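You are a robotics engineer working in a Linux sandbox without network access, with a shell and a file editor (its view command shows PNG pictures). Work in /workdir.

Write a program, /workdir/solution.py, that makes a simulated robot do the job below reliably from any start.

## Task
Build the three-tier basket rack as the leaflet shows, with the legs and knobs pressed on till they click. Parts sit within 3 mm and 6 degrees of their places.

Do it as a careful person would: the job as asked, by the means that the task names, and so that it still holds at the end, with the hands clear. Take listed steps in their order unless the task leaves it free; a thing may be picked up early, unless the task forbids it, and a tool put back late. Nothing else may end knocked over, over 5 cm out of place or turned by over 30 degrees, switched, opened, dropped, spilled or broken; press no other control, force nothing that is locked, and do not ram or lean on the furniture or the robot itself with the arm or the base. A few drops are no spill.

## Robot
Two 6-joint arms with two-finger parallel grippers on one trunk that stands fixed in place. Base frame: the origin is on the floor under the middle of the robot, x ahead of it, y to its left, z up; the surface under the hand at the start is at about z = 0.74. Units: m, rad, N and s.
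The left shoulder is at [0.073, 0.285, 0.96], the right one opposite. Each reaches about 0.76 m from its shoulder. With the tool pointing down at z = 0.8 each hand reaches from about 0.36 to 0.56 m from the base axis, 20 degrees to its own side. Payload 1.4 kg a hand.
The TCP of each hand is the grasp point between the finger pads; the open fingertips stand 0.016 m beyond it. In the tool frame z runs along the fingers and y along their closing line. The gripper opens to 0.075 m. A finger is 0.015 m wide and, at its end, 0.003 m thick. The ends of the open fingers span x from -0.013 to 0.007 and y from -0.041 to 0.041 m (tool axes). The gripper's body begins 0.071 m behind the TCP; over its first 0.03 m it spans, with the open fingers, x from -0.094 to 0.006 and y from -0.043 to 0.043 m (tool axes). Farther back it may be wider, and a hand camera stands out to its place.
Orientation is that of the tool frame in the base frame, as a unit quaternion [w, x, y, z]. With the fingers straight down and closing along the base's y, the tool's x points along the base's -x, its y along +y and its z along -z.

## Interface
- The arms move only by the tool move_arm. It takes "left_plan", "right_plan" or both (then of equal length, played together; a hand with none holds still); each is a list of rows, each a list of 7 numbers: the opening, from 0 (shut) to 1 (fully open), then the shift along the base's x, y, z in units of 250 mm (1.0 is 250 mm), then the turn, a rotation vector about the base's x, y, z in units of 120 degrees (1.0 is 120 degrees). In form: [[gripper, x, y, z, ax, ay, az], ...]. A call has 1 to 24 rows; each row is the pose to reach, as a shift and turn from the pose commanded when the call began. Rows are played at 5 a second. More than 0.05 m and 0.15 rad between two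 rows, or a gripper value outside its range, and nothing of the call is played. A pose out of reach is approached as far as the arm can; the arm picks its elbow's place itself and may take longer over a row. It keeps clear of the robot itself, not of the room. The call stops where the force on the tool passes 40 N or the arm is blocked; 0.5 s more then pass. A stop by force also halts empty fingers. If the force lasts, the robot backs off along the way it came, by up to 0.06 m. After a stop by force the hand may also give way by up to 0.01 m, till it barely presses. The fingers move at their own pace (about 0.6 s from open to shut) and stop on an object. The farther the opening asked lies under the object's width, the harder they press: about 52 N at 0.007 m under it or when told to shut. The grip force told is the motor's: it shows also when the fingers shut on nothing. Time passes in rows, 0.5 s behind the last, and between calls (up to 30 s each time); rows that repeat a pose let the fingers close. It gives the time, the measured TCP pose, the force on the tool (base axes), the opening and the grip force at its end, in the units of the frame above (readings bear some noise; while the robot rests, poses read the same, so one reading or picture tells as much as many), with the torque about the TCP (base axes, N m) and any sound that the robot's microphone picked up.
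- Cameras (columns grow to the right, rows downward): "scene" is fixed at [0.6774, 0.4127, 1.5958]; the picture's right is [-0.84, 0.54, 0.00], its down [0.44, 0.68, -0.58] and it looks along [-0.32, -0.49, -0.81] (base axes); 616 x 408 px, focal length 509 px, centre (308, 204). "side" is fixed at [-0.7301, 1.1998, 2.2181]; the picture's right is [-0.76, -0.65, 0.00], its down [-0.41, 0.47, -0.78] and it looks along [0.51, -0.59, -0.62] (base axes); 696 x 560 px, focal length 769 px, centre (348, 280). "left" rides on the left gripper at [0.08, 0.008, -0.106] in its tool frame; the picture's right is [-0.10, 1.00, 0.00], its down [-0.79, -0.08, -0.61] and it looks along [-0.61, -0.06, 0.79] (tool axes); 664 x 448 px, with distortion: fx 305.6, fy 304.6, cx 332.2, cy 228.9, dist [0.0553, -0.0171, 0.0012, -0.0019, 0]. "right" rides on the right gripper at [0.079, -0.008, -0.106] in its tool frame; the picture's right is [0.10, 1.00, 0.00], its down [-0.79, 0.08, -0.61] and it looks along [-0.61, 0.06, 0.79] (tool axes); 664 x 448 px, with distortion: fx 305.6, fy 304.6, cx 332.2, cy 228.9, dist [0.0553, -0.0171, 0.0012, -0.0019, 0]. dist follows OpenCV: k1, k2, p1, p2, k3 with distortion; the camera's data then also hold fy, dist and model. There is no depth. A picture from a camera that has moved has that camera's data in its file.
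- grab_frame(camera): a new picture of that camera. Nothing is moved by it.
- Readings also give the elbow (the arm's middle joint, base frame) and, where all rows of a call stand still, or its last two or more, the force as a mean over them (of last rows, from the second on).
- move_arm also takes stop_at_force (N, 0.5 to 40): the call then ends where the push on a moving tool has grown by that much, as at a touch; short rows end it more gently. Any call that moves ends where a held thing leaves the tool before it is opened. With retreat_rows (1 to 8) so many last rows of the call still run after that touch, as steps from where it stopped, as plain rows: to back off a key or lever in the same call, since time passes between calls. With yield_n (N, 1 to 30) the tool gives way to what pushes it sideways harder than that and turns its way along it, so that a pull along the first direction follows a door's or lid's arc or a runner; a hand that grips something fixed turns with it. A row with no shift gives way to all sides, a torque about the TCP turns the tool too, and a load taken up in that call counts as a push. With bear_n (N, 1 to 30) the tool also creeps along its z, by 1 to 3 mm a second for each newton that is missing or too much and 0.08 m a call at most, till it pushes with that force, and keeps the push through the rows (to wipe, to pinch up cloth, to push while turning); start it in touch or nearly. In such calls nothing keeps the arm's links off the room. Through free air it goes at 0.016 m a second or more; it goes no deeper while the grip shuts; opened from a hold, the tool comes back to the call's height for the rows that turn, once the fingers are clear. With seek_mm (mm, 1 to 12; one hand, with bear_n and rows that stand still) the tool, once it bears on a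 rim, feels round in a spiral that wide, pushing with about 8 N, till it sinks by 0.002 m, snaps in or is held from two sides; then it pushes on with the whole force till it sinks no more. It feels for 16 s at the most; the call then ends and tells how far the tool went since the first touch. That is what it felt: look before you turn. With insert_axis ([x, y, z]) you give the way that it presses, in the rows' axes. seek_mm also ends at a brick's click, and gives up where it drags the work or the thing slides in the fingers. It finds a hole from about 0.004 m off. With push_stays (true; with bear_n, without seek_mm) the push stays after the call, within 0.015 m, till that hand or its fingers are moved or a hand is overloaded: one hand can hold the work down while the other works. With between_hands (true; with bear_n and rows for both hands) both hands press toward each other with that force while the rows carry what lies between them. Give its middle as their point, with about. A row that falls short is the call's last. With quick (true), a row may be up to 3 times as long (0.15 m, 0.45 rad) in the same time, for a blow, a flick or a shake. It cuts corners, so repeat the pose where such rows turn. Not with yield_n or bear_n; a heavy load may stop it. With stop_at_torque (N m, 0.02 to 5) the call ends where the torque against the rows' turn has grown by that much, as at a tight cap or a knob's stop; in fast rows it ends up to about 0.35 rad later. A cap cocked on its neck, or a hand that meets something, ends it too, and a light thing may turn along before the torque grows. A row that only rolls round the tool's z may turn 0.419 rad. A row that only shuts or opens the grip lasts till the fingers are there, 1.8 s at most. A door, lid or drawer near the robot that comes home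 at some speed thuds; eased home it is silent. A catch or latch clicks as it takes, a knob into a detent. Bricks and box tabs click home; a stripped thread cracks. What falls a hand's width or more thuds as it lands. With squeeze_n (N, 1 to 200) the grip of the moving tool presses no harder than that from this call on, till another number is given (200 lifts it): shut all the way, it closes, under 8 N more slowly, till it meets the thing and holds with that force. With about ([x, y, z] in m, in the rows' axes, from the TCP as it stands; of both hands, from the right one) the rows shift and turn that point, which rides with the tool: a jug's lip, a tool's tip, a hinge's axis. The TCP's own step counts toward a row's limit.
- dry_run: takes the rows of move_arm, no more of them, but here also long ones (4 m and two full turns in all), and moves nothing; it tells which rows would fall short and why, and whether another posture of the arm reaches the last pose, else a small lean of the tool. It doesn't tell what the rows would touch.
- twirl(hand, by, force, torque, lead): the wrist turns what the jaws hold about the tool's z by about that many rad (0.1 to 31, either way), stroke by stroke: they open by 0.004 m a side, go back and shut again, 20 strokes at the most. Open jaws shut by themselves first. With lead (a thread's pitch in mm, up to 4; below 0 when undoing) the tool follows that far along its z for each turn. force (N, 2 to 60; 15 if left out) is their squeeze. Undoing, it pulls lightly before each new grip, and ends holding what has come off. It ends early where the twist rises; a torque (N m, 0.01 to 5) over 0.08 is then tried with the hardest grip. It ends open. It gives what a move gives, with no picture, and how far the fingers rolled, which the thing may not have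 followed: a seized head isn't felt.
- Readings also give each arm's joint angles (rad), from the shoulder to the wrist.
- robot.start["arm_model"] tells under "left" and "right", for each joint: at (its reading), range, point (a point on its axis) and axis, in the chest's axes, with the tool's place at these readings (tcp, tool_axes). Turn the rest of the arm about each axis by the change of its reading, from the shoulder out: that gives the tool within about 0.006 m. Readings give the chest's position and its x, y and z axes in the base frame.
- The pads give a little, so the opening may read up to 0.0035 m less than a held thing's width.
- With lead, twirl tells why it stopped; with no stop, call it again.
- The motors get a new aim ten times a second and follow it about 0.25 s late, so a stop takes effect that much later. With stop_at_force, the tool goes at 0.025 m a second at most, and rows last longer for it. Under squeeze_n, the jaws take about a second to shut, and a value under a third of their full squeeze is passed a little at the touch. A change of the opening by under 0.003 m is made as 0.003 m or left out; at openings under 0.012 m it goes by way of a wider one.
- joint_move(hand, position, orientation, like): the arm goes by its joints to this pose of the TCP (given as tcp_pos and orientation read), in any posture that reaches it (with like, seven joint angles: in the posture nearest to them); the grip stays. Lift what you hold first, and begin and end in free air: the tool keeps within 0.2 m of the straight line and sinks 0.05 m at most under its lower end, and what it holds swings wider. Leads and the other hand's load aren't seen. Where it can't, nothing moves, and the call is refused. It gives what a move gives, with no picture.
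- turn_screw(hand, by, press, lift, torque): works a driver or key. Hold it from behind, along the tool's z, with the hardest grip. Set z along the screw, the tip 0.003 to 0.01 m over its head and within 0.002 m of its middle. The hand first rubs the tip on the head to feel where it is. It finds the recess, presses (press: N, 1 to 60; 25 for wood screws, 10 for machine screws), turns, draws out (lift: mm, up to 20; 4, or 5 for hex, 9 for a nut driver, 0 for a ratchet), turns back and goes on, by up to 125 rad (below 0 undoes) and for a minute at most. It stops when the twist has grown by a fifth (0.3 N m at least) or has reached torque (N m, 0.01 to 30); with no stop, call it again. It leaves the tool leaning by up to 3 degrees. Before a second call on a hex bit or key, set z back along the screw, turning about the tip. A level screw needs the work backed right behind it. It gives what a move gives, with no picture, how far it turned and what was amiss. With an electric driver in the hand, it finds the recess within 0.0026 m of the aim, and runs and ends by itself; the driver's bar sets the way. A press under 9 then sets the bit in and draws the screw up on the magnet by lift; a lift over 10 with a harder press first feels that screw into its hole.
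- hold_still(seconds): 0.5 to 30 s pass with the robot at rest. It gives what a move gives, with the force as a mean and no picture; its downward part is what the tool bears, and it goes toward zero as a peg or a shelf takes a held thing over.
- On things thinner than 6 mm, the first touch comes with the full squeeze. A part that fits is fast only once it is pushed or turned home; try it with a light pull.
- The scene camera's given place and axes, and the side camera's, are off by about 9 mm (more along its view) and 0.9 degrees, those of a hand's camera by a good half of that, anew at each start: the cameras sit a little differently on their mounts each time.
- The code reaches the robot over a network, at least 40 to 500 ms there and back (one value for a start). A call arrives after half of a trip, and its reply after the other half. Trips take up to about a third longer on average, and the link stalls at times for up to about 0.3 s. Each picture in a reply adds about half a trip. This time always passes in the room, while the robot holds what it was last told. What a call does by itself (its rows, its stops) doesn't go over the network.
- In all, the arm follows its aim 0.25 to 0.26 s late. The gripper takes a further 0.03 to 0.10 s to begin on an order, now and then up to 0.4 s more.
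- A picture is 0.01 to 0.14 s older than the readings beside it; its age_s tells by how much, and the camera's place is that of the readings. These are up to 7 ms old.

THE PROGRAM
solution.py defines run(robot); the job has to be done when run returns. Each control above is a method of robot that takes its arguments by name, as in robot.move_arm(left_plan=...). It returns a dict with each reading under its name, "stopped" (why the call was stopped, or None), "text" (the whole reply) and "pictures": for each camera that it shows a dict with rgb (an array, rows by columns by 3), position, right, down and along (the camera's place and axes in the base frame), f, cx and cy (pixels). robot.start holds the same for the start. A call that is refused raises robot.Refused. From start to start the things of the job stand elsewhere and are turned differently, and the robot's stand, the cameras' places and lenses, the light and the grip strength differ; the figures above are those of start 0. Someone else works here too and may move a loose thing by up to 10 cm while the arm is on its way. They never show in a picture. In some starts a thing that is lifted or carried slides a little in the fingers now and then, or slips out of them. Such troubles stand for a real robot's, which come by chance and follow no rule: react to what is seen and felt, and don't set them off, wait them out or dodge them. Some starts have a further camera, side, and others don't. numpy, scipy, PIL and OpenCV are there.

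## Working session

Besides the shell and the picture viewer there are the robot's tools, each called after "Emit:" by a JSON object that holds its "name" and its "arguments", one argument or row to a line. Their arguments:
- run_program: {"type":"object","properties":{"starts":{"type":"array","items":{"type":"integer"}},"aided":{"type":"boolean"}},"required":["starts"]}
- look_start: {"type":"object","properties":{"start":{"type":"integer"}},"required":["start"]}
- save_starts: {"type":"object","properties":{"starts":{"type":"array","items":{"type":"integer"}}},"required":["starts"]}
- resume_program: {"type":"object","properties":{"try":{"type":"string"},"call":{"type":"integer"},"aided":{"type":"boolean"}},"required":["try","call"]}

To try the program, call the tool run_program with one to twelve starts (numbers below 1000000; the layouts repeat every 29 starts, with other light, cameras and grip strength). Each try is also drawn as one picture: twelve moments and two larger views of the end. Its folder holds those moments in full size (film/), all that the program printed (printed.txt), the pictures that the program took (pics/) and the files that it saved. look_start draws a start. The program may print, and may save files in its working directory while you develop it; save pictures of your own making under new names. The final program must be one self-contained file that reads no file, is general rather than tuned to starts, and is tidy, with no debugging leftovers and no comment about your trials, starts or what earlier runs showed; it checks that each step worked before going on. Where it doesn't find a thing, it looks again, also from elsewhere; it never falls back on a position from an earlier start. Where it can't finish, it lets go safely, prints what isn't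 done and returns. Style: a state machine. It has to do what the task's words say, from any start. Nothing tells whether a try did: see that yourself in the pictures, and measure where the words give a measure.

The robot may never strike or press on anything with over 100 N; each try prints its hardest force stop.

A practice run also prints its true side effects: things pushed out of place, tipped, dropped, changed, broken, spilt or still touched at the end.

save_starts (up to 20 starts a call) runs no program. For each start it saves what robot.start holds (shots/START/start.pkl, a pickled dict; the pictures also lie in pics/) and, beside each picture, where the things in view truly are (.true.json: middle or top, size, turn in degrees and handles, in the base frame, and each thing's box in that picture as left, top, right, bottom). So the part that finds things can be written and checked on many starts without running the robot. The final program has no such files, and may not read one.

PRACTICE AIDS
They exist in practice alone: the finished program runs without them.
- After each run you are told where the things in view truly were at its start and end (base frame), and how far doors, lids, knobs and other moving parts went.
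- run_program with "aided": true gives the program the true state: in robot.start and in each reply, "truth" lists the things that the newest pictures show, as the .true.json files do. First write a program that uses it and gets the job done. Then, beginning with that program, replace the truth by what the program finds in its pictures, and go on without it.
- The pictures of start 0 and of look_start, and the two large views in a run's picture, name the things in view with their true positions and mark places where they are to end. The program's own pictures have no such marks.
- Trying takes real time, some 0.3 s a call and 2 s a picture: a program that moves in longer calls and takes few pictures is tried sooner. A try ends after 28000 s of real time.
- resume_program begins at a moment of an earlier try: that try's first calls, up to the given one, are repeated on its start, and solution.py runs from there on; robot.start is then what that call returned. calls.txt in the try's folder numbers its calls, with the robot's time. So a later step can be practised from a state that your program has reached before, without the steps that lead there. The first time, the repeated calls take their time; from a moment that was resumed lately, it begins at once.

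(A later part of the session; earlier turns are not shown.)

```bash
cd /workdir; cat src/l_hands.py
```

```text
# ---------------------------------------------------------------- the rack

PITCH = 101.2 * MM
STUD = 12 * MM
HOVER = 20 * MM
PRESSES = (19, 23, 27, 31)


class Seat(Node):
    """Where a part is to go. Over the last `depth` of its way down it slides on to what is there; with a `drop` it
    is let go that much too high. A cup is brought in sideways, along its seat's y, till it leans on the wall. The
    guide is the seat of the basket that can be seen beyond the held part."""

    def __init__(self, kind, colour, place, parent=None, depth=0.0, drop=0.0):
        super().__init__(place, parent)
        self.kind, self.colour, self.depth, self.drop = kind, colour, depth, drop
        self.ghost = Part(kind, colour, np.eye(4), self)
        self.part = None
        self.rise = depth + HOVER * (1.5 if kind is BASKET and parent else 1)
        self.clicks = parent is not None and kind in (LEG, KNOB)
        self.sideways = EY * (parent is not None and kind is CUP)
        self.guide = None if kind is BASKET else parent

    def takes(self, part):
        return (self.kind, self.colour) == (part.kind, part.colour)

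    def admits(self, grasp):
        """Whether no fingertip goes ahead of a part that is brought in sideways."""
        return (gripper_balls(grasp.tool, grasp.width)[HAND[:, 2] > 0] @ self.sideways).max() < 23 * MM

    def over(self, height, short=0.0):
        return raised(self.world() @ pose(-short * self.sideways), height + self.drop)


def leaflet():
    """The leaflet's steps, each a list of seats. The first seat is the rack's site on the bench."""
    steps, basket = [], None
    for colour, post in zip(TIERS, [(LEG, "white"), (LEG, "white"), (KNOB, "black")]):
        basket = Seat(BASKET, colour, pose(PITCH * EZ), basket, STUD if basket else 0.0)
        steps += [[basket], [Seat(DIVIDER, "white", flat_pose(0, 0, FLOOR, 90 * DEG), basket, 36 * MM)],
                  [Seat(*post, pose(point), basket, STUD) for point in POSTS]]
    return steps + [[Seat(CUP, "blue", flat_pose(end * 113 * MM, 0, 0, end * 90 * DEG), basket, 16 * MM) for end in (-1, 1)]]


# ---------------------------------------------------------------- what the hands do

ARM_PLAY = np.array([1.5 * MM] * 3 + [0.3 * DEG] * 3)
PINCH_PLAY = np.array([3 * MM, 0.4 * MM, 3 * MM, 0.7 * DEG, 4 * DEG, 0.7 * DEG])
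EDGE_ON_PLAY = PINCH_PLAY * [0.001, 1, 0.001, 1, 0.001, 1]
SLIDES = lattice((9, 0.75), 0, (9, 1.5), 0, (15, 1.875), 0)
WIDE_SLIDES = lattice((24, 1.5), 0, (24, 3), 0, (60, 3.75), 0)
SHIFTS = lattice((9, 1), (9, 1), (9, 1.5), 0, 0, 0)
END_FOR_END = pose(66 * MM * EZ, turns(math.pi, 1))
SKIDS = lattice((24, 1.5), (24, 1.5), 0, 0, 0, (6, 1.5))


def lift_of(part):
    return 0.03 if part.world()[2, 3] > TABLE + 4 * MM and part.kind in (DIVIDER, BASKET, CUP) else 0.02


class Hands:
    def __init__(self, rig, world, planner, mover, scout):
        self.rig, self.world, self.planner, self.mover, self.scout = rig, world, planner, mover, scout

    def take(self, stance):
        """Look at a part from close by, grip it and lift it."""
        arm, grasp, part = stance.arm, stance.grasp, stance.at
        arm.trim = np.eye(4)
        for _ in range(3):
            before = stance.tool
            self.mover.travel(arm, arm.angles(backed(before, STANDOFF)), grasp.opening, shake=0.75)
            self.scout.focus(arm, part)
            place = part.kind.nearest_spin(part.world(), stance.place)
            stances = self.planner.stances(arm, [grasp], place[None], lift_of(part), [part])
            if not stances:
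                raise Trouble(f"there is no room to grip the {part.kind.name} that way")
            stance = stances[0]
            log("restance", gap(stance.tool, before) * S6)
            if size_of(gap(stance.tool, before)) < 8 * MM:
                break
        lift = lift_of(part)
        self.close(arm, part, grasp, stance.place)
        self.mover.glide(arm, raised(arm.node.place, lift))
        arm.trim = np.eye(4)
        arm.update()
        if part.kind is BASKET:
            self.find_held(self.rig.look(arm), arm)

    def rake(self, stroke):
        """Look at a part from close by, rake it nearer and look for it again."""
        arm, part = stroke.arm, stroke.at
        arm.trim = np.eye(4)
        self.rig.grip(arm, 0.0)
        self.mover.travel(arm, stroke.sweep[1], shake=0.75)
        self.scout.focus(arm, part, 0.4)
        strokes = self.planner.strokes(arm, part, [part])
        if not strokes:
            raise Trouble(f"there is no room to rake the {part.kind.name} nearer")
        stroke = min(strokes, key=lambda new: new.cost + 30 * size_of(gap(new.tool, stroke.tool)))
        self.mover.travel(arm, stroke.sweep[1], shake=0.75)
        self.scout.forget(part)
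        self.mover.glide(arm, *stroke.tools[1:3], step=4 * MM)
        log("raked", gap(arm.node.place, stroke.tools[2]) * S6, arm.force)
        self.mover.glide(arm, stroke.tools[3], shake=0.75)
        self.scout.observe(self.rig.look(arm))

    def drag(self, drag):
        """Pinch the rack's top basket, slide the rack and find it again."""
        arm, basket, site = drag.arm, drag.at, drag.at.chain()[-1]
        arm.trim, arm.grasp = np.eye(4), drag.grasp
        self.mover.travel(arm, arm.angles(backed(drag.tool, STANDOFF)), drag.grasp.opening, shake=0.75)
        self.sight(arm, basket.parent, held=False)
        self.pinch(arm, basket, drag.grasp, BASKET.nearest_spin(basket.world(), drag.place))
        start = arm.node.place
        try:
            self.mover.glide(arm, pose(drag.shift) @ start, shake=0.5, step=3 * MM)
        finally:
            log("dragged", gap(arm.node.place, pose(drag.shift) @ start) * S6)
            site.place = BASKET.level(arm.node.place @ inv(start) @ site.place, site.place)
            self.let_go(arm)
        self.sight(arm, basket.parent, held=False)

    def pinch(self, arm, part, grasp, place):
        """Move in and shut the fingers on a part that is at this pose."""
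        self.mover.glide(arm, backed(place @ grasp.tool, 0.025), place @ grasp.tool, shake=0.625)
        log("at grasp", gap(arm.node.place, place @ grasp.tool) * S6)
        self.rig.grip(arm, 0.0)
        log("closed", arm.width * 1e3, grasp.width * 1e3)
        if not max(grasp.width - 4.5 * MM, MM) < arm.width < grasp.width + 2 * MM:
            self.rig.grip(arm, grasp.opening)
            self.mover.glide(arm, backed(arm.node.place, STANDOFF))
            raise Trouble(f"the fingers didn't get the {part.kind.name}")

    def close(self, arm, part, grasp, place):
        """Pinch a part, which from now on rides with the hand."""
        self.pinch(arm, part, grasp, place)
        self.world.remove(part)
        self.world.parts.append(part)
        part.credit(1.0)
        off = gap(inv(arm.node.place) @ place @ grasp.tool, np.eye(4))
        arm.pinch.place = nudge(np.eye(4), off * [1, 0, 1, 0, 1, 0])
        part.place, part.parent = inv(grasp.tool), arm.pinch
        arm.held, arm.grasp = part, grasp

    def hand_over(self, give, receive):
        """One hand holds the part out, and the other takes it."""
        giver, taker, part = give.arm, receive.arm, give.arm.held
        self.mover.travel(giver, give.q, shake=0.75)
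        self.sight(giver)
        taker.trim = np.eye(4)
        place = part.kind.nearest_spin(part.world(), receive.place)
        self.mover.travel(taker, taker.angles(backed(place @ receive.grasp.tool, STANDOFF)), receive.grasp.opening, shake=0.75)
        view = self.rig.look(taker)
        before = giver.node.place  # DEV
        seen = locate(view, [part], {giver.node: 1.5 * ARM_PLAY}, self.world.bodies() + giver.gripper(), (SHIFTS, 3))
        log("  pass fit", gap(giver.node.place, before) * S6, f"shown {seen.shown:.2f} score {seen.score:.2f} edges {seen.edges:.2f}")
        show(view, [part], giver.gripper())
        if seen.edges < MADE_OUT or seen.shown < 0.3:
            raise Trouble(f"the {taker.side} hand can't make out the {part.kind.name}")
        giver.trim = giver.node.place @ inv(giver.tool(giver.q))
        self.close(taker, part, receive.grasp, part.kind.nearest_spin(part.world(), receive.place))
        self.let_go(giver)
        self.mover.park(giver)

    def let_go(self, arm):
        """Open the fingers and draw them back."""
        arm.held, arm.sag = None, SAG
        self.rig.grip(arm, arm.grasp.opening)
        self.mover.glide(arm, backed(arm.node.place, STANDOFF))

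    def holding(self, arm):
        """The stance of an arm with the grasp that it turns out to have."""
        part = arm.held
        arm.grasp = Grasp(inv(arm.pinch.place @ part.place), arm.grasp.width, 0)
        arm.pinch.place, part.place = np.eye(4), inv(arm.grasp.tool)
        stance = Stance(arm, arm.grasp, part.world(), arm.q, 0)
        stance.at = part
        return stance

    def find_held(self, view, arm):
        """Find how the part lies in the fingers, and return the play it was given, or None if it can't be made out.
        A hand sees its own divider only edge-on."""
        part, play, searches = arm.held, PINCH_PLAY, (SLIDES, WIDE_SLIDES)
        if part.kind is BASKET:
            searches = (3, 30) + searches
        elif part.kind is DIVIDER:
            play, searches = EDGE_ON_PLAY, (3,)
        before = arm.pinch.place  # DEV
        seen = locate(view, [part], {arm.pinch: play}, self.world.bodies(), searches)
        log("  held", part.kind.name, f"shown {seen.shown:.2f} score {seen.score:.2f} edges {seen.edges:.2f}", gap(arm.pinch.place, before) * S6)
        if part.kind is LEG and seen.edges < 0.78:
            self.turn_round(view, arm, seen)
        if size_of(gap(arm.pinch.place, np.eye(4))) > 9 * MM:
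            show(view, [part], self.world.bodies())
            raise Trouble(f"the {part.kind.name} has slid in the fingers")
        return play if seen.edges > MADE_OUT or part.kind is DIVIDER else None

    def turn_round(self, view, arm, seen):
        """Check that a held leg doesn't fit a picture much better end for end."""
        leg, priors = arm.held, (arm.pinch.place, arm.held.place)
        arm.pinch.place, leg.place = np.eye(4), leg.place @ END_FOR_END
        turned = locate(view, [leg], {arm.pinch: PINCH_PLAY}, self.world.bodies(), (SLIDES,))
        log("  turned", f"shown {turned.shown:.2f} score {turned.score:.2f} edges {turned.edges:.2f}")
        if turned.edges > max(seen.edges + 0.15, 0.77) and turned.score > seen.score:
            raise Trouble("the leg lies the other way round in the fingers")
        arm.pinch.place, leg.place = priors

    def look_across(self, arm, seat):
        """Have the other hand look at the face of a divider that is held over its seat, to find how it lies in the fingers."""
        view = self.scout.face(arm.other, arm.held, arm.held.world()[:3, 1])
        self.mover.park(arm.other)
        others = self.world.bodies() + arm.fingers()
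        log("  across view", bool(view))
        if view and locate(view, [seat.parent.part], {view: 2 * ARM_PLAY}, others, (12, 3, SKIDS)).edges > MADE_OUT:
            before = arm.pinch.place  # DEV
            locate(view, [arm.held], {arm.pinch: PINCH_PLAY}, others, (SLIDES, WIDE_SLIDES), 0.65)
            seen = Evidence(view, arm.held, others)  # DEV
            log("  ACROSS", f"facing {unit(arm.held.middle() - view.world()[:3, 3]) @ arm.held.world()[:3, 1]:.2f} shown {seen.shown:.2f} score {seen.score:.2f} edges {seen.edges:.2f}", gap(arm.pinch.place, before) * S6)
            show(view, [arm.held, seat.parent.part], others)

    def find_rack(self, view, arm, basket):
        """Find where the hand is by a basket of the rack. Returns the play of what was moved, and the parts to see."""
        free = {basket.chain()[-1]: loose(3 * MM, 2 * DEG, 0.01 * MM, 0.01 * DEG), arm.node: ARM_PLAY}
        free.setdefault(basket, loose(0.5 * MM, 0.3 * DEG, 0.5 * MM, 0.3 * DEG))
        parts = sorted((part for part in self.world.parts if part.built and basket in part.chain()),
                       key=lambda part: part is not basket.part)
        priors = [node.place for node in free]  # DEV
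        seen = locate(view, parts[:1], free, self.world.bodies(), (12, 3, 30, SKIDS), 0.45)
        log("  rack", f"shown {seen.shown:.2f} score {seen.score:.2f} edges {seen.edges:.2f}", [gap(n.place, p) * S6 for n, p in zip(free, priors)])
        if max(seen.edges, seen.score - 0.07) < MADE_OUT:
            show(view, parts, self.world.bodies())
            raise Lost(f"the {basket.colour} basket isn't where it was", arm, basket)
        return free, parts

    def sight(self, arm, basket=None, held=True):
        """Find in a picture how the part lies in the fingers, and where the hand is by the basket on a seat."""
        view = self.rig.look(arm)
        if held and (play := self.find_held(view, arm)) is None:
            show(view, [arm.held], self.world.bodies())
            raise Trouble(f"the {arm.held.kind.name} in the fingers can't be made out")
        free, bodies = self.find_rack(view, arm, basket) if basket else ({}, [])
        if held:
            free[arm.pinch], bodies = play, [arm.held] + bodies
        Fit([view], free, bodies, self.world.bodies(), reach=3)
        arm.trim = arm.node.place @ inv(arm.tool(arm.q))
        show(view, bodies, self.world.bodies())

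    def tool_for(self, arm, place):
        """The tool's pose that has the held part at a pose that looks like this one."""
        return arm.held.kind.nearest_spin(place, arm.held.world()) @ inv(arm.pinch.place @ arm.held.place)

    def miss(self, arm, place):
        return gap(arm.held.world(), arm.held.kind.nearest_spin(place, arm.held.world()))

    def hover(self, stance):
        """Carry the part to just over its seat."""
        arm, seat = stance.arm, stance.at
        place = seat.kind.nearest_spin(seat.over(seat.rise, 12 * MM), stance.place)
        self.mover.travel(arm, arm.angles(place @ inv(arm.pinch.place @ arm.held.place)), shake=1.0)
        if seat.kind is BASKET:
            arm.sag = np.clip(arm.q - arm.aim, -0.06, 0.06)

    def lay(self, stance):
        """Set the held part down on the bench."""
        arm, part, seat = stance.arm, stance.arm.held, stance.at
        self.hover(stance)
        self.find_held(self.rig.look(arm), arm)
        self.mover.glide(arm, self.tool_for(arm, seat.over(4 * MM)))
        self.mover.glide(arm, self.tool_for(arm, seat.over(-1.5 * MM)), shake=0.5, step=3 * MM)
        log("laid", self.miss(arm, seat.over(0)) * S6)
        if self.miss(arm, seat.over(0))[2] > 7 * MM:
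            self.withdraw(arm, seat)
            raise Trouble(f"something lies under the {part.kind.name}")
        part.place, part.parent = part.kind.level(part.world(), part.kind.nearest_spin(seat.world(), part.world())), None
        self.let_go(arm)
        self.scout.focus(arm, part)

    def peek(self, arm, seat):
        """Look past a held basket, from wherever nearby most of the rack's top shows."""
        view, centre = self.rig.look(arm), self.tool_for(arm, seat.over(seat.rise))
        others, here, options = self.world.bodies(), arm.node.place, []
        below = [part for part in self.world.parts if part.built and seat.parent in part.chain()]
        for shift in np.vstack([ring(0, 0, 0, radius, 12) for radius in (0.04, 0.06, 0.08, 0.1)]):
            q, slack = arm.solve(inv(arm.trim) @ pose(shift) @ centre)
            if slack > 0.05 and self.world.room(*arm.balls(spaced([arm.q, q], 0.03), arm.width, arm.load()))[1:].min() > 6 * MM:
                arm.node.place = pose(shift) @ centre
                count = sum(len(view.outline(part, others)[0]) for part in below)
                options.append((min(count, 550) - 2500 * np.linalg.norm(shift), arm.node.place))
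        arm.node.place = here
        log("peek", max([round(count) for count, _ in options] + [-999]))
        self.mover.glide(arm, max(options, key=lambda option: option[0], default=(0, centre))[1], shake=1.0)
        self.sight(arm, seat.parent)
        self.mover.glide(arm, self.tool_for(arm, seat.over(seat.rise - 5 * MM)))

    def align(self, arm, seat, dither):
        """Bring the part to just over where it starts to slide on, and say whether nothing kept it from there."""
        for _ in range(3):
            self.mover.glide(arm, self.tool_for(arm, dither @ seat.over(seat.depth + 4 * MM, 5 * MM)), shake=1.0)
            sag = np.clip(arm.q - arm.aim, -0.06, 0.06)
            self.sight(arm, seat.guide)
            miss = self.miss(arm, dither @ seat.over(seat.depth + 4 * MM, 5 * MM))
            log("aligned", miss * S6)
            if size_of(miss * [1, 1, 0.3, 0.5, 0.5, 1]) < 1.1 * MM:
                break
            arm.sag = (arm.sag + sag) / 2
        return seat.kind is BASKET or np.linalg.norm(miss[:3]) < 6.5 * MM

    def sink(self, arm, seat, dither, start, end):
        """Lower the part gently from one height to another, wiggle it if it sticks, and say whether it got there."""
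        above, tool = (self.tool_for(arm, dither @ seat.over(height, -2 * MM)) for height in (start, end))
        self.mover.glide(arm, above, tool, step=2.5 * MM)
        log("down", end * 1e3, self.miss(arm, seat.world()) * S6, arm.force)
        point = (arm.node.place[:3, 3] + seat.world()[:3, 3]) / 2 if seat.kind is BASKET else seat.world()[:3, 3]
        nudging = -(0.5 if end else 3.5) * EZ
        self.rig.push(arm, arm.angles(tool), point, nudging, shake=0.7)
        log("nudged", self.miss(arm, seat.world()) * S6, arm.force)
        stuck = self.miss(arm, seat.over(end))[2]
        if stuck < 7 * MM:
            return True
        for way in 4.5 * MM * self.bearings(arm, seat):
            self.rig.push(arm, arm.angles(pose(way + (stuck - 6 * MM) * EZ) @ tool), point, -EZ, shake=0.7)
            log("wiggled", self.miss(arm, seat.world()) * S6, arm.force)
            if self.miss(arm, seat.over(end))[2] < stuck - 3 * MM:
                self.rig.push(arm, arm.angles(tool), point, nudging, shake=0.7)
                break
        return self.miss(arm, seat.over(end))[2] < 7 * MM

    def enter(self, arm, seat, dither):
        """Lower the part, a long way in stages, and say whether a picture shows that it went on."""
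        heights = [seat.depth + 3 * MM] + [23 * MM, 12 * MM] * (seat.kind is DIVIDER) + [0]
        for start, end in zip(heights, heights[1:]):
            if not self.sink(arm, seat, dither, start, end):
                break
        self.sight(arm, seat.guide, held=not seat.clicks and seat.kind is not DIVIDER)
        miss = self.miss(arm, seat.world())
        log("seen", miss * S6)
        return (np.linalg.norm(miss[:3] * ([0.6, 0.6, 1] if seat.clicks else 1)) < 6 * MM
                and np.linalg.norm(miss[3:]) < (2.5 if seat.kind is BASKET else 7) * DEG)

    @staticmethod
    def bearings(arm, seat):
        """Four level directions; the first two lie along the camera's line of sight, where it judges worst."""
        along = unit((seat.world()[:3, 3] - apply(arm.node.place, CAMERA)) * [1, 1, 0])
        return np.array([-along, along, cross(along, EZ), cross(EZ, along)])

    def slide_on(self, arm, seat):
        """Try till the part goes on, each time a little aside of the last."""
        clicks = self.rig.clicks
        for way in [np.zeros(3)] * (2 if seat.kind is DIVIDER else 1) + list(self.bearings(arm, seat)):
            self.sight(arm, seat.guide)
            if seat.kind is BASKET:
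                self.peek(arm, seat)
            elif seat.kind is DIVIDER:
                self.look_across(arm, seat)
                self.sight(arm, seat.guide)
            dither = pose(2.5 * MM * way)
            if self.align(arm, seat, dither) and self.enter(arm, seat, dither) or seat.clicks and self.rig.clicks > clicks:
                return
            if seat.kind is DIVIDER and self.miss(arm, seat.world())[2] < seat.depth - 6 * MM:
                self.unwedge(arm, seat)
            self.withdraw(arm, seat)
        raise Trouble(f"the {seat.kind.name} won't go on")

    def unwedge(self, arm, seat):
        """Set straight a divider that went in askew, lest it take the basket along when it is drawn out."""
        self.look_across(arm, seat)
        self.mover.glide(arm, self.tool_for(arm, seat.over(self.miss(arm, seat.world())[2])), shake=1.0, step=2.5 * MM)

    def withdraw(self, arm, seat):
        height = seat.rise - max(self.miss(arm, seat.over(0))[2], 0)
        if height > 3 * MM:
            self.mover.glide(arm, raised(arm.node.place, height), shake=0.75)

    def press(self, arm, seat, clicks):
        """Press harder and harder till the part clicks. The push leans toward the rack's middle, lest the rack tip."""
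        point, site = seat.world()[:3, 3], seat.chain()[-1].world()[:3, 3]
        way = unit(unit((site - point) * [1, 1, 0]) * 0.1 - EZ)
        q = arm.angles(raised(arm.node.place, -self.miss(arm, seat.world())[2]))
        for force in PRESSES:
            self.rig.push(arm, q, point, force * way)
            log("pressed", force, self.rig.clicks - clicks, self.miss(arm, seat.world()) * S6)
            if self.rig.clicks > clicks:
                return
        raise Trouble(f"the {seat.kind.name} doesn't click")

    def mate(self, stance):
        """Slide the held part on to its seat, press it home if it is to click, and let go."""
        arm, part, seat = stance.arm, stance.arm.held, stance.at
        self.hover(stance)
        clicks = self.rig.clicks
        try:
            self.slide_on(arm, seat)
            if seat.clicks:
                self.press(arm, seat, clicks)
        except Trouble:
            if not (seat.clicks and self.rig.clicks > clicks):
                if arm.held:
                    self.withdraw(arm, seat)
                raise
        part.place, part.parent = seat.kind.nearest_spin(seat.world(), part.world()), None
        arm.held = None

    def check(self, arm, part, seat):
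        """Whether a picture shows the part on its seat; None if it doesn't show the part."""
        view, others = self.rig.look(arm), self.world.bodies()
        free, bodies = self.find_rack(view, arm, seat.guide) if seat.guide else ({}, [])
        part.place = seat.kind.nearest_spin(seat.world(), part.place)
        play = loose(2 * MM, 2 * DEG, 2 * MM, 2 * DEG)
        seen = locate(view, [part], {part: play}, others, (3, SHIFTS) + (30,) * (part.colour != "white"))
        Fit([view], {part: play, **free}, [part] + bodies, others, reach=3)
        miss = gap(part.place, seat.kind.nearest_spin(seat.world(), part.place))
        log("CHECK", part.kind.name, f"shown {seen.shown:.2f} score {seen.score:.2f} edges {seen.edges:.2f}", miss * S6)
        show(view, [part] + bodies, others)
        if seen.edges > MADE_OUT:
            return bool(np.abs(miss[:3]).max() < 4 * MM and np.abs(miss[3:]).max() < (2 if seat.kind is BASKET else 5) * DEG)
        return None
```

```bash
cd /workdir; cat src/k_scout.py
```

```text
# ---------------------------------------------------------------- looking for the parts

SURE = 0.2


def overlap(first, second):
    """Whether two parts can't both be where they seem to be."""
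    depth = -first.shape.distance(apply(inv(first.world()) @ second.world(), second.kind.skin)).min()
    return depth > 2.5 * MM or first.kind is second.kind and np.linalg.norm(first.middle() - second.middle()) < 0.4 * first.shape.radius


class Scout:
    """Keeps the world's list of parts true to the pictures."""

    def __init__(self, rig, world, mover):
        self.rig, self.world, self.mover = rig, world, mover
        self.spots = CELLS[3:-6:2, 4:-4:2, 0].reshape(-1, 3)
        self.unseen = np.where(self.spots[:, 1] < 0.42, 1.0, 0.2)
        self.searches = 0

    def of(self, kind, colour):
        """The parts of a kind, the surest first."""
        return sorted((part for part in self.world.bodies() if part.kind is kind and part.colour == colour),
                      key=lambda part: -part.trust())

    def sure(self, kind, colour):
        """The parts of a kind that the pictures bear out well and that have bench round them, as many as the kit has."""
        return [part for part in self.of(kind, colour) if part.trust() >= SURE and (
            part.parent or self.world.bare(ring(*part.middle(), part.shape.radius + 0.015)).mean() > 0.35)][:KIT[kind, colour]]

    def missing(self):
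        return [sort for sort, count in KIT.items() if len(self.sure(*sort)) < count]

    def observe(self, view, fitted=None):
        """Follow, drop and add loose parts by what a picture shows; one may have been fitted to it already."""
        doubts = []
        for part in [part for part in self.world.parts if part.parent is None and not part.built and part is not fitted]:
            seen = self.follow(view, part)
            seen.score -= UNUSUAL * part.kind.tipped(part.place)
            if seen.shown > 0.5 and seen.score < 0.8:
                doubts.append((part, seen))
        lacking = self.missing()
        for (kind, colour), count in KIT.items():
            doubted = [(part, seen) for part, seen in doubts if part.kind is kind and part.colour == colour]
            if not doubted and ((kind, colour) not in lacking or kind is DIVIDER and (HOLDER, "wood") in lacking):
                continue
            known = [body for part in self.world.parts if all(part is not d for d, _ in doubted)
                     for body in [part] + part.contents]
            for new in find(view, kind, colour, known):
                old = next((d for d in doubted if overlap(d[0], new)), None)
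                if old:
                    doubted.remove(old)
                    if new.score > old[1].score + 0.03:
                        old[0].place = new.place
                    old[0].credit(new.score)
                elif self.plausible(new):
                    new.credit(new.score)
                    self.world.parts.append(new)
            for part, seen in doubted:
                if seen.score < 0.45:
                    self.world.remove(part)
            for extra in self.of(kind, colour)[count + (count > 1):]:
                self.world.remove(extra)
        self.world.carve(view)

    def follow(self, view, part):
        """Fit a known part to a picture, and keep the fit if it is good and from about as near as the last."""
        others, before = self.world.bodies(), part.place
        seen = Evidence(view, part, others)
        if seen.shown < 0.12:
            return seen
        seen = settle(view, part, others, {part: loose(0.004, 0.08)}, (7, 3))
        distance = np.linalg.norm(part.middle() - view.world()[:3, 3]) / max(seen.shown, 0.1) ** 0.5
        moved = np.linalg.norm(part.place[:3, 3] - before[:3, 3]) > 0.01 * (1 + distance)
        if (seen.score > 0.6 or seen.edges > 0.75) and (distance < 1.3 * part.distance or moved and seen.score > 0.8):
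            part.place, part.distance = part.kind.level(part.place, before), distance
        else:
            part.place = before
        if seen.shown > 0.5 and seen.score >= 0.8:
            part.credit(seen.score)
        return seen

    def plausible(self, part):
        """Whether a new part lies on the bench, about within reach and clear of the others."""
        return (apply(part.place, part.kind.skin)[:, 0].min() > BENCH_LOW[0] - 0.01
                and min(np.linalg.norm((part.middle() - arm.foot)[:2]) for arm in self.rig.arms) < 0.71 + part.shape.radius
                and not any(overlap(body, part) for body in self.world.standing()))

    def viewpoint(self, arm, points, weights, count=300, heights=(0.88, 1.02), normal=None):
        """Angles from which a hand's camera sees much of these points, nearby, from above and, if given, along a normal."""
        centre = points[RANDOM.choice(len(points), count, p=weights / weights.sum())]
        azimuth = np.arctan2(centre[:, 1] - arm.foot[1], centre[:, 0] - arm.foot[0])
        tilt, swing, roll = RANDOM.uniform([-15, -35, -90], [45, 35, 90], (count, 3)).T * DEG
        axes = turns(azimuth, 2) @ turns(math.pi - tilt, 1) @ turns(swing, 0) @ turns(roll, 2)
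        sight = axes @ unit(np.array([-0.3, 0, 1]))
        drop = RANDOM.uniform(*heights, count) + 0.1 - centre[:, 2]
        eyes = centre + sight * (drop / np.minimum(sight[:, 2], -0.3))[:, None] + RANDOM.normal(0, 0.02, (count, 3))
        tools = poses(eyes - axes @ CAMERA, axes)
        q, slack = arm.solve(tools)
        facing = np.ones(count) if normal is None else (sight @ normal) ** 2
        ok = (slack > 0.1) & (sight[:, 2] < (-0.6 if normal is None else -0.52)) & (facing > 0.3)
        if ok.any():
            other = arm.other.balls(arm.other.q if arm.other.held else arm.other.parking, OPEN, arm.other.load())
            ok[ok] = self.world.room(*arm.balls(q[ok], OPEN), other=other) > 0.03
        gains = []
        for camera in tools[ok] @ arm.mount:
            seen = apply(inv(camera), points)
            x, y = (seen[:, :2] / np.maximum(seen[:, 2:], 1e-3)).T
            shown = (np.abs(x) < 0.95) & (y > -0.66) & (y < 0.12)
            gains.append((weights * shown / np.maximum(np.linalg.norm(seen, axis=1), 0.3) ** 2).sum())
        return [q[ok][k] for k in np.argsort(-facing[ok] * gains)[:4]]

    def visit(self, arm, viewpoints):
        """A picture from the first of these viewpoints that the arm can get to, fixed in the base frame."""
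        arm.trim = np.eye(4)
        for q in viewpoints:
            if self.mover.reach(arm, q, OPEN, shake=0.75):
                view = self.rig.look(arm)
                view.attach(None)
                return view
        return None

    def note(self, view):
        """Mark the spots of the bench that a picture showed well."""
        pixels, ok = view.shown(apply(inv(view.world()), self.spots))
        eye = view.world()[:3, 3]
        ok &= np.linalg.norm(self.spots - eye, axis=1) < 0.5
        for body in self.world.standing():
            into = inv(body.world())
            ok[ok] = np.isinf(body.shape.hit(apply(into, eye), (self.spots[ok] - eye) @ into[:3, :3].T))
        self.unseen[ok] *= 0.1

    def survey(self):
        """Look at the baskets from both hands to learn the arms' faults, and find the parts in these pictures."""
        self.world.carve(self.rig.overlook("scene"))
        for arm in self.rig.arms[::-1]:
            self.mover.park(arm)
        fixed = [self.rig.overlook(camera) for camera in ("scene", "side") if camera in self.rig.robot.start["pictures"]]
        wide = loose(0.02, 0.2, 0.012, 0.05)
        for view in fixed:
            self.world.carve(view)
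        rough = [part for colour in TIERS for part in find(fixed[0], BASKET, colour, [], BASKET.rests[:1], wide)[:1]]
        corners = np.array([apply(part.place, corner) for part in rough for corner in POSTS]).reshape(-1, 3)
        shots, sightings, unknown = [], [], np.where(self.world.clean(self.spots), 0.4, 1.5)
        for arm in self.rig.arms:
            count, weights = 0, np.where(np.linalg.norm(corners - arm.foot, axis=1) < 0.78, 25.0, 0.1)
            for _ in range(8):
                near = np.linalg.norm(self.spots - arm.foot, axis=1) < 0.7
                view = self.visit(arm, self.viewpoint(arm, np.vstack([self.spots, corners]),
                                                      np.append(self.unseen * near * unknown + 1e-3, weights), 120))
                if view:
                    shots.append((arm, arm.q, view))
                    self.note(view)
                    weights[view.shown(apply(inv(view.place), corners))[1]] *= 0.7
                    found = self.sightings(arm, view, wide)
                    sightings += found
                    count += bool(found)
                if count == 4:
                    break
        if not sightings:
            raise Trouble("no basket can be seen")
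        for colour, place in calibrate(self.rig.arms, sightings).items():
            self.world.parts.append(Part(BASKET, colour, place))
            self.world.parts[-1].credit(1.0)
        self.world.unknown[:], self.world.cleanness[:] = True, 0
        for camera, view in zip(list(self.rig.cameras), fixed):
            Fit([view], {view: [0.012] * 3 + [0.02] * 3}, self.world.parts, reach=20)
            self.rig.cameras[camera] = view.place
        for arm, q, view in shots:
            view.place = arm.tool(q) @ arm.mount
            self.observe(view)
        for view in fixed:
            self.world.carve(view)
        for arm in self.rig.arms:
            arm.update()

    @staticmethod
    def sightings(arm, view, free):
        found = []
        for colour in TIERS:
            for part in find(view, BASKET, colour, [], BASKET.rests[:1], free, 0.76)[:1]:
                fit = Fit([view], {part: 2 * free}, [part], reach=3)
                turn = np.kron(np.eye(2), arm.node.place[:3, :3].T)
                found.append((arm, arm.q, colour, inv(arm.node.place) @ part.place, turn @ fit.spread(part) @ turn.T))
        return found

    def focus(self, arm, part, least=0.6):
        """Find a part anew from close by, and by it how high the hand is."""
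        whole, view = part.parent if isinstance(part.parent, Part) else part, self.rig.look(arm)
        free = {whole: loose(4 * MM, 4 * DEG, 0.01 * MM, 0.01 * DEG), arm.node: loose(0.01 * MM, 0.01 * DEG, 3 * MM, 0.5 * DEG)}
        priors = whole.place, arm.node.place
        seen = settle(view, whole, self.world.bodies(), free, (7, 3, NUDGES, 20, 30))
        log("focus", part.kind.name, f"shown {seen.shown:.2f} score {seen.score:.2f} edges {seen.edges:.2f}", gap(whole.place, priors[0]) * S6, gap(arm.node.place, priors[1]) * S6)
        show(view, [whole] + whole.contents, self.world.bodies())
        if max(seen.score, seen.edges) < least:
            whole.place, arm.node.place = priors
            self.observe(view)
            self.doubt(whole)
            raise Trouble(f"the {whole.kind.name} can't be made out where it was")
        whole.place, whole.distance = whole.kind.level(whole.place, priors[0]), 0.2
        arm.trim = arm.node.place @ inv(arm.tool(arm.q))
        self.observe(view, whole if seen.score > 0.75 or whole.kind is not CUP else None)
        if part is not whole and (seen := Evidence(view, part, self.world.bodies())).score < least and seen.edges < 0.8:
            raise Trouble(f"the {part.kind.name} can't be made out in its holder")

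    def doubt(self, part):
        """Have the next search look for a part again, first where it was."""
        part.credits = 0.0
        self.unseen += 30 * self.around(part)

    def around(self, part):
        return np.exp(-(np.linalg.norm((self.spots - part.middle())[:, :2], axis=1) / 0.1) ** 2)

    def forget(self, part):
        self.doubt(part)
        self.world.remove(part)

    def face(self, arm, body, normal=None):
        """A picture of a body from some place over it."""
        points = apply(body.world(), body.kind.skin)
        heights = points[:, 2].max() + np.array([-0.03, 0.15])
        return self.visit(arm, self.viewpoint(arm, points, np.ones(len(points)), 4000, heights, normal))

    def refind(self, seat):
        """Find the rack anew by the basket on this seat, its top one."""
        site, free = seat.chain()[-1], [arm for arm in self.rig.arms if not arm.held]
        for attempt in range(5):
            view = self.face(free[attempt % len(free)], seat.part) if attempt else self.rig.overlook("scene")
            found = view and find(view, BASKET, seat.colour, [], BASKET.rests[:1], least=0.62, level=seat.world()[2, 3])
            if found:
                shift = BASKET.nearest_spin(found[0].place, seat.world()) @ inv(seat.world())
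                log("refound", attempt, found[0].score, gap(shift @ site.place, site.place) * S6)
                site.place = BASKET.level(shift @ site.place, site.place)
                return
        raise Trouble("the rack can't be found")

    def search(self):
        """Take one more picture: of where the bench has been seen least, or every other time of a part that is in doubt."""
        interest = self.unseen * np.where(self.world.clean(self.spots), 0.2, 1)
        doubtful = [part for sort in self.missing() for part in self.of(*sort) if part not in self.sure(*sort)]
        self.searches += 1
        if doubtful and self.searches % 2:
            interest = self.around(RANDOM.choice(doubtful))
        wants = [interest * (np.linalg.norm(self.spots - arm.foot, axis=1) < 0.76) for arm in self.rig.arms]
        arm, weights = max(zip(self.rig.arms, wants), key=lambda pair: pair[1].sum() * RANDOM.uniform(0.5, 1))
        view = self.visit(arm, self.viewpoint(arm, self.spots, weights + 1e-9))
        if view:
            self.observe(view)
            self.note(view)
        self.unseen *= 0.9
        self.unseen += 0.002
```

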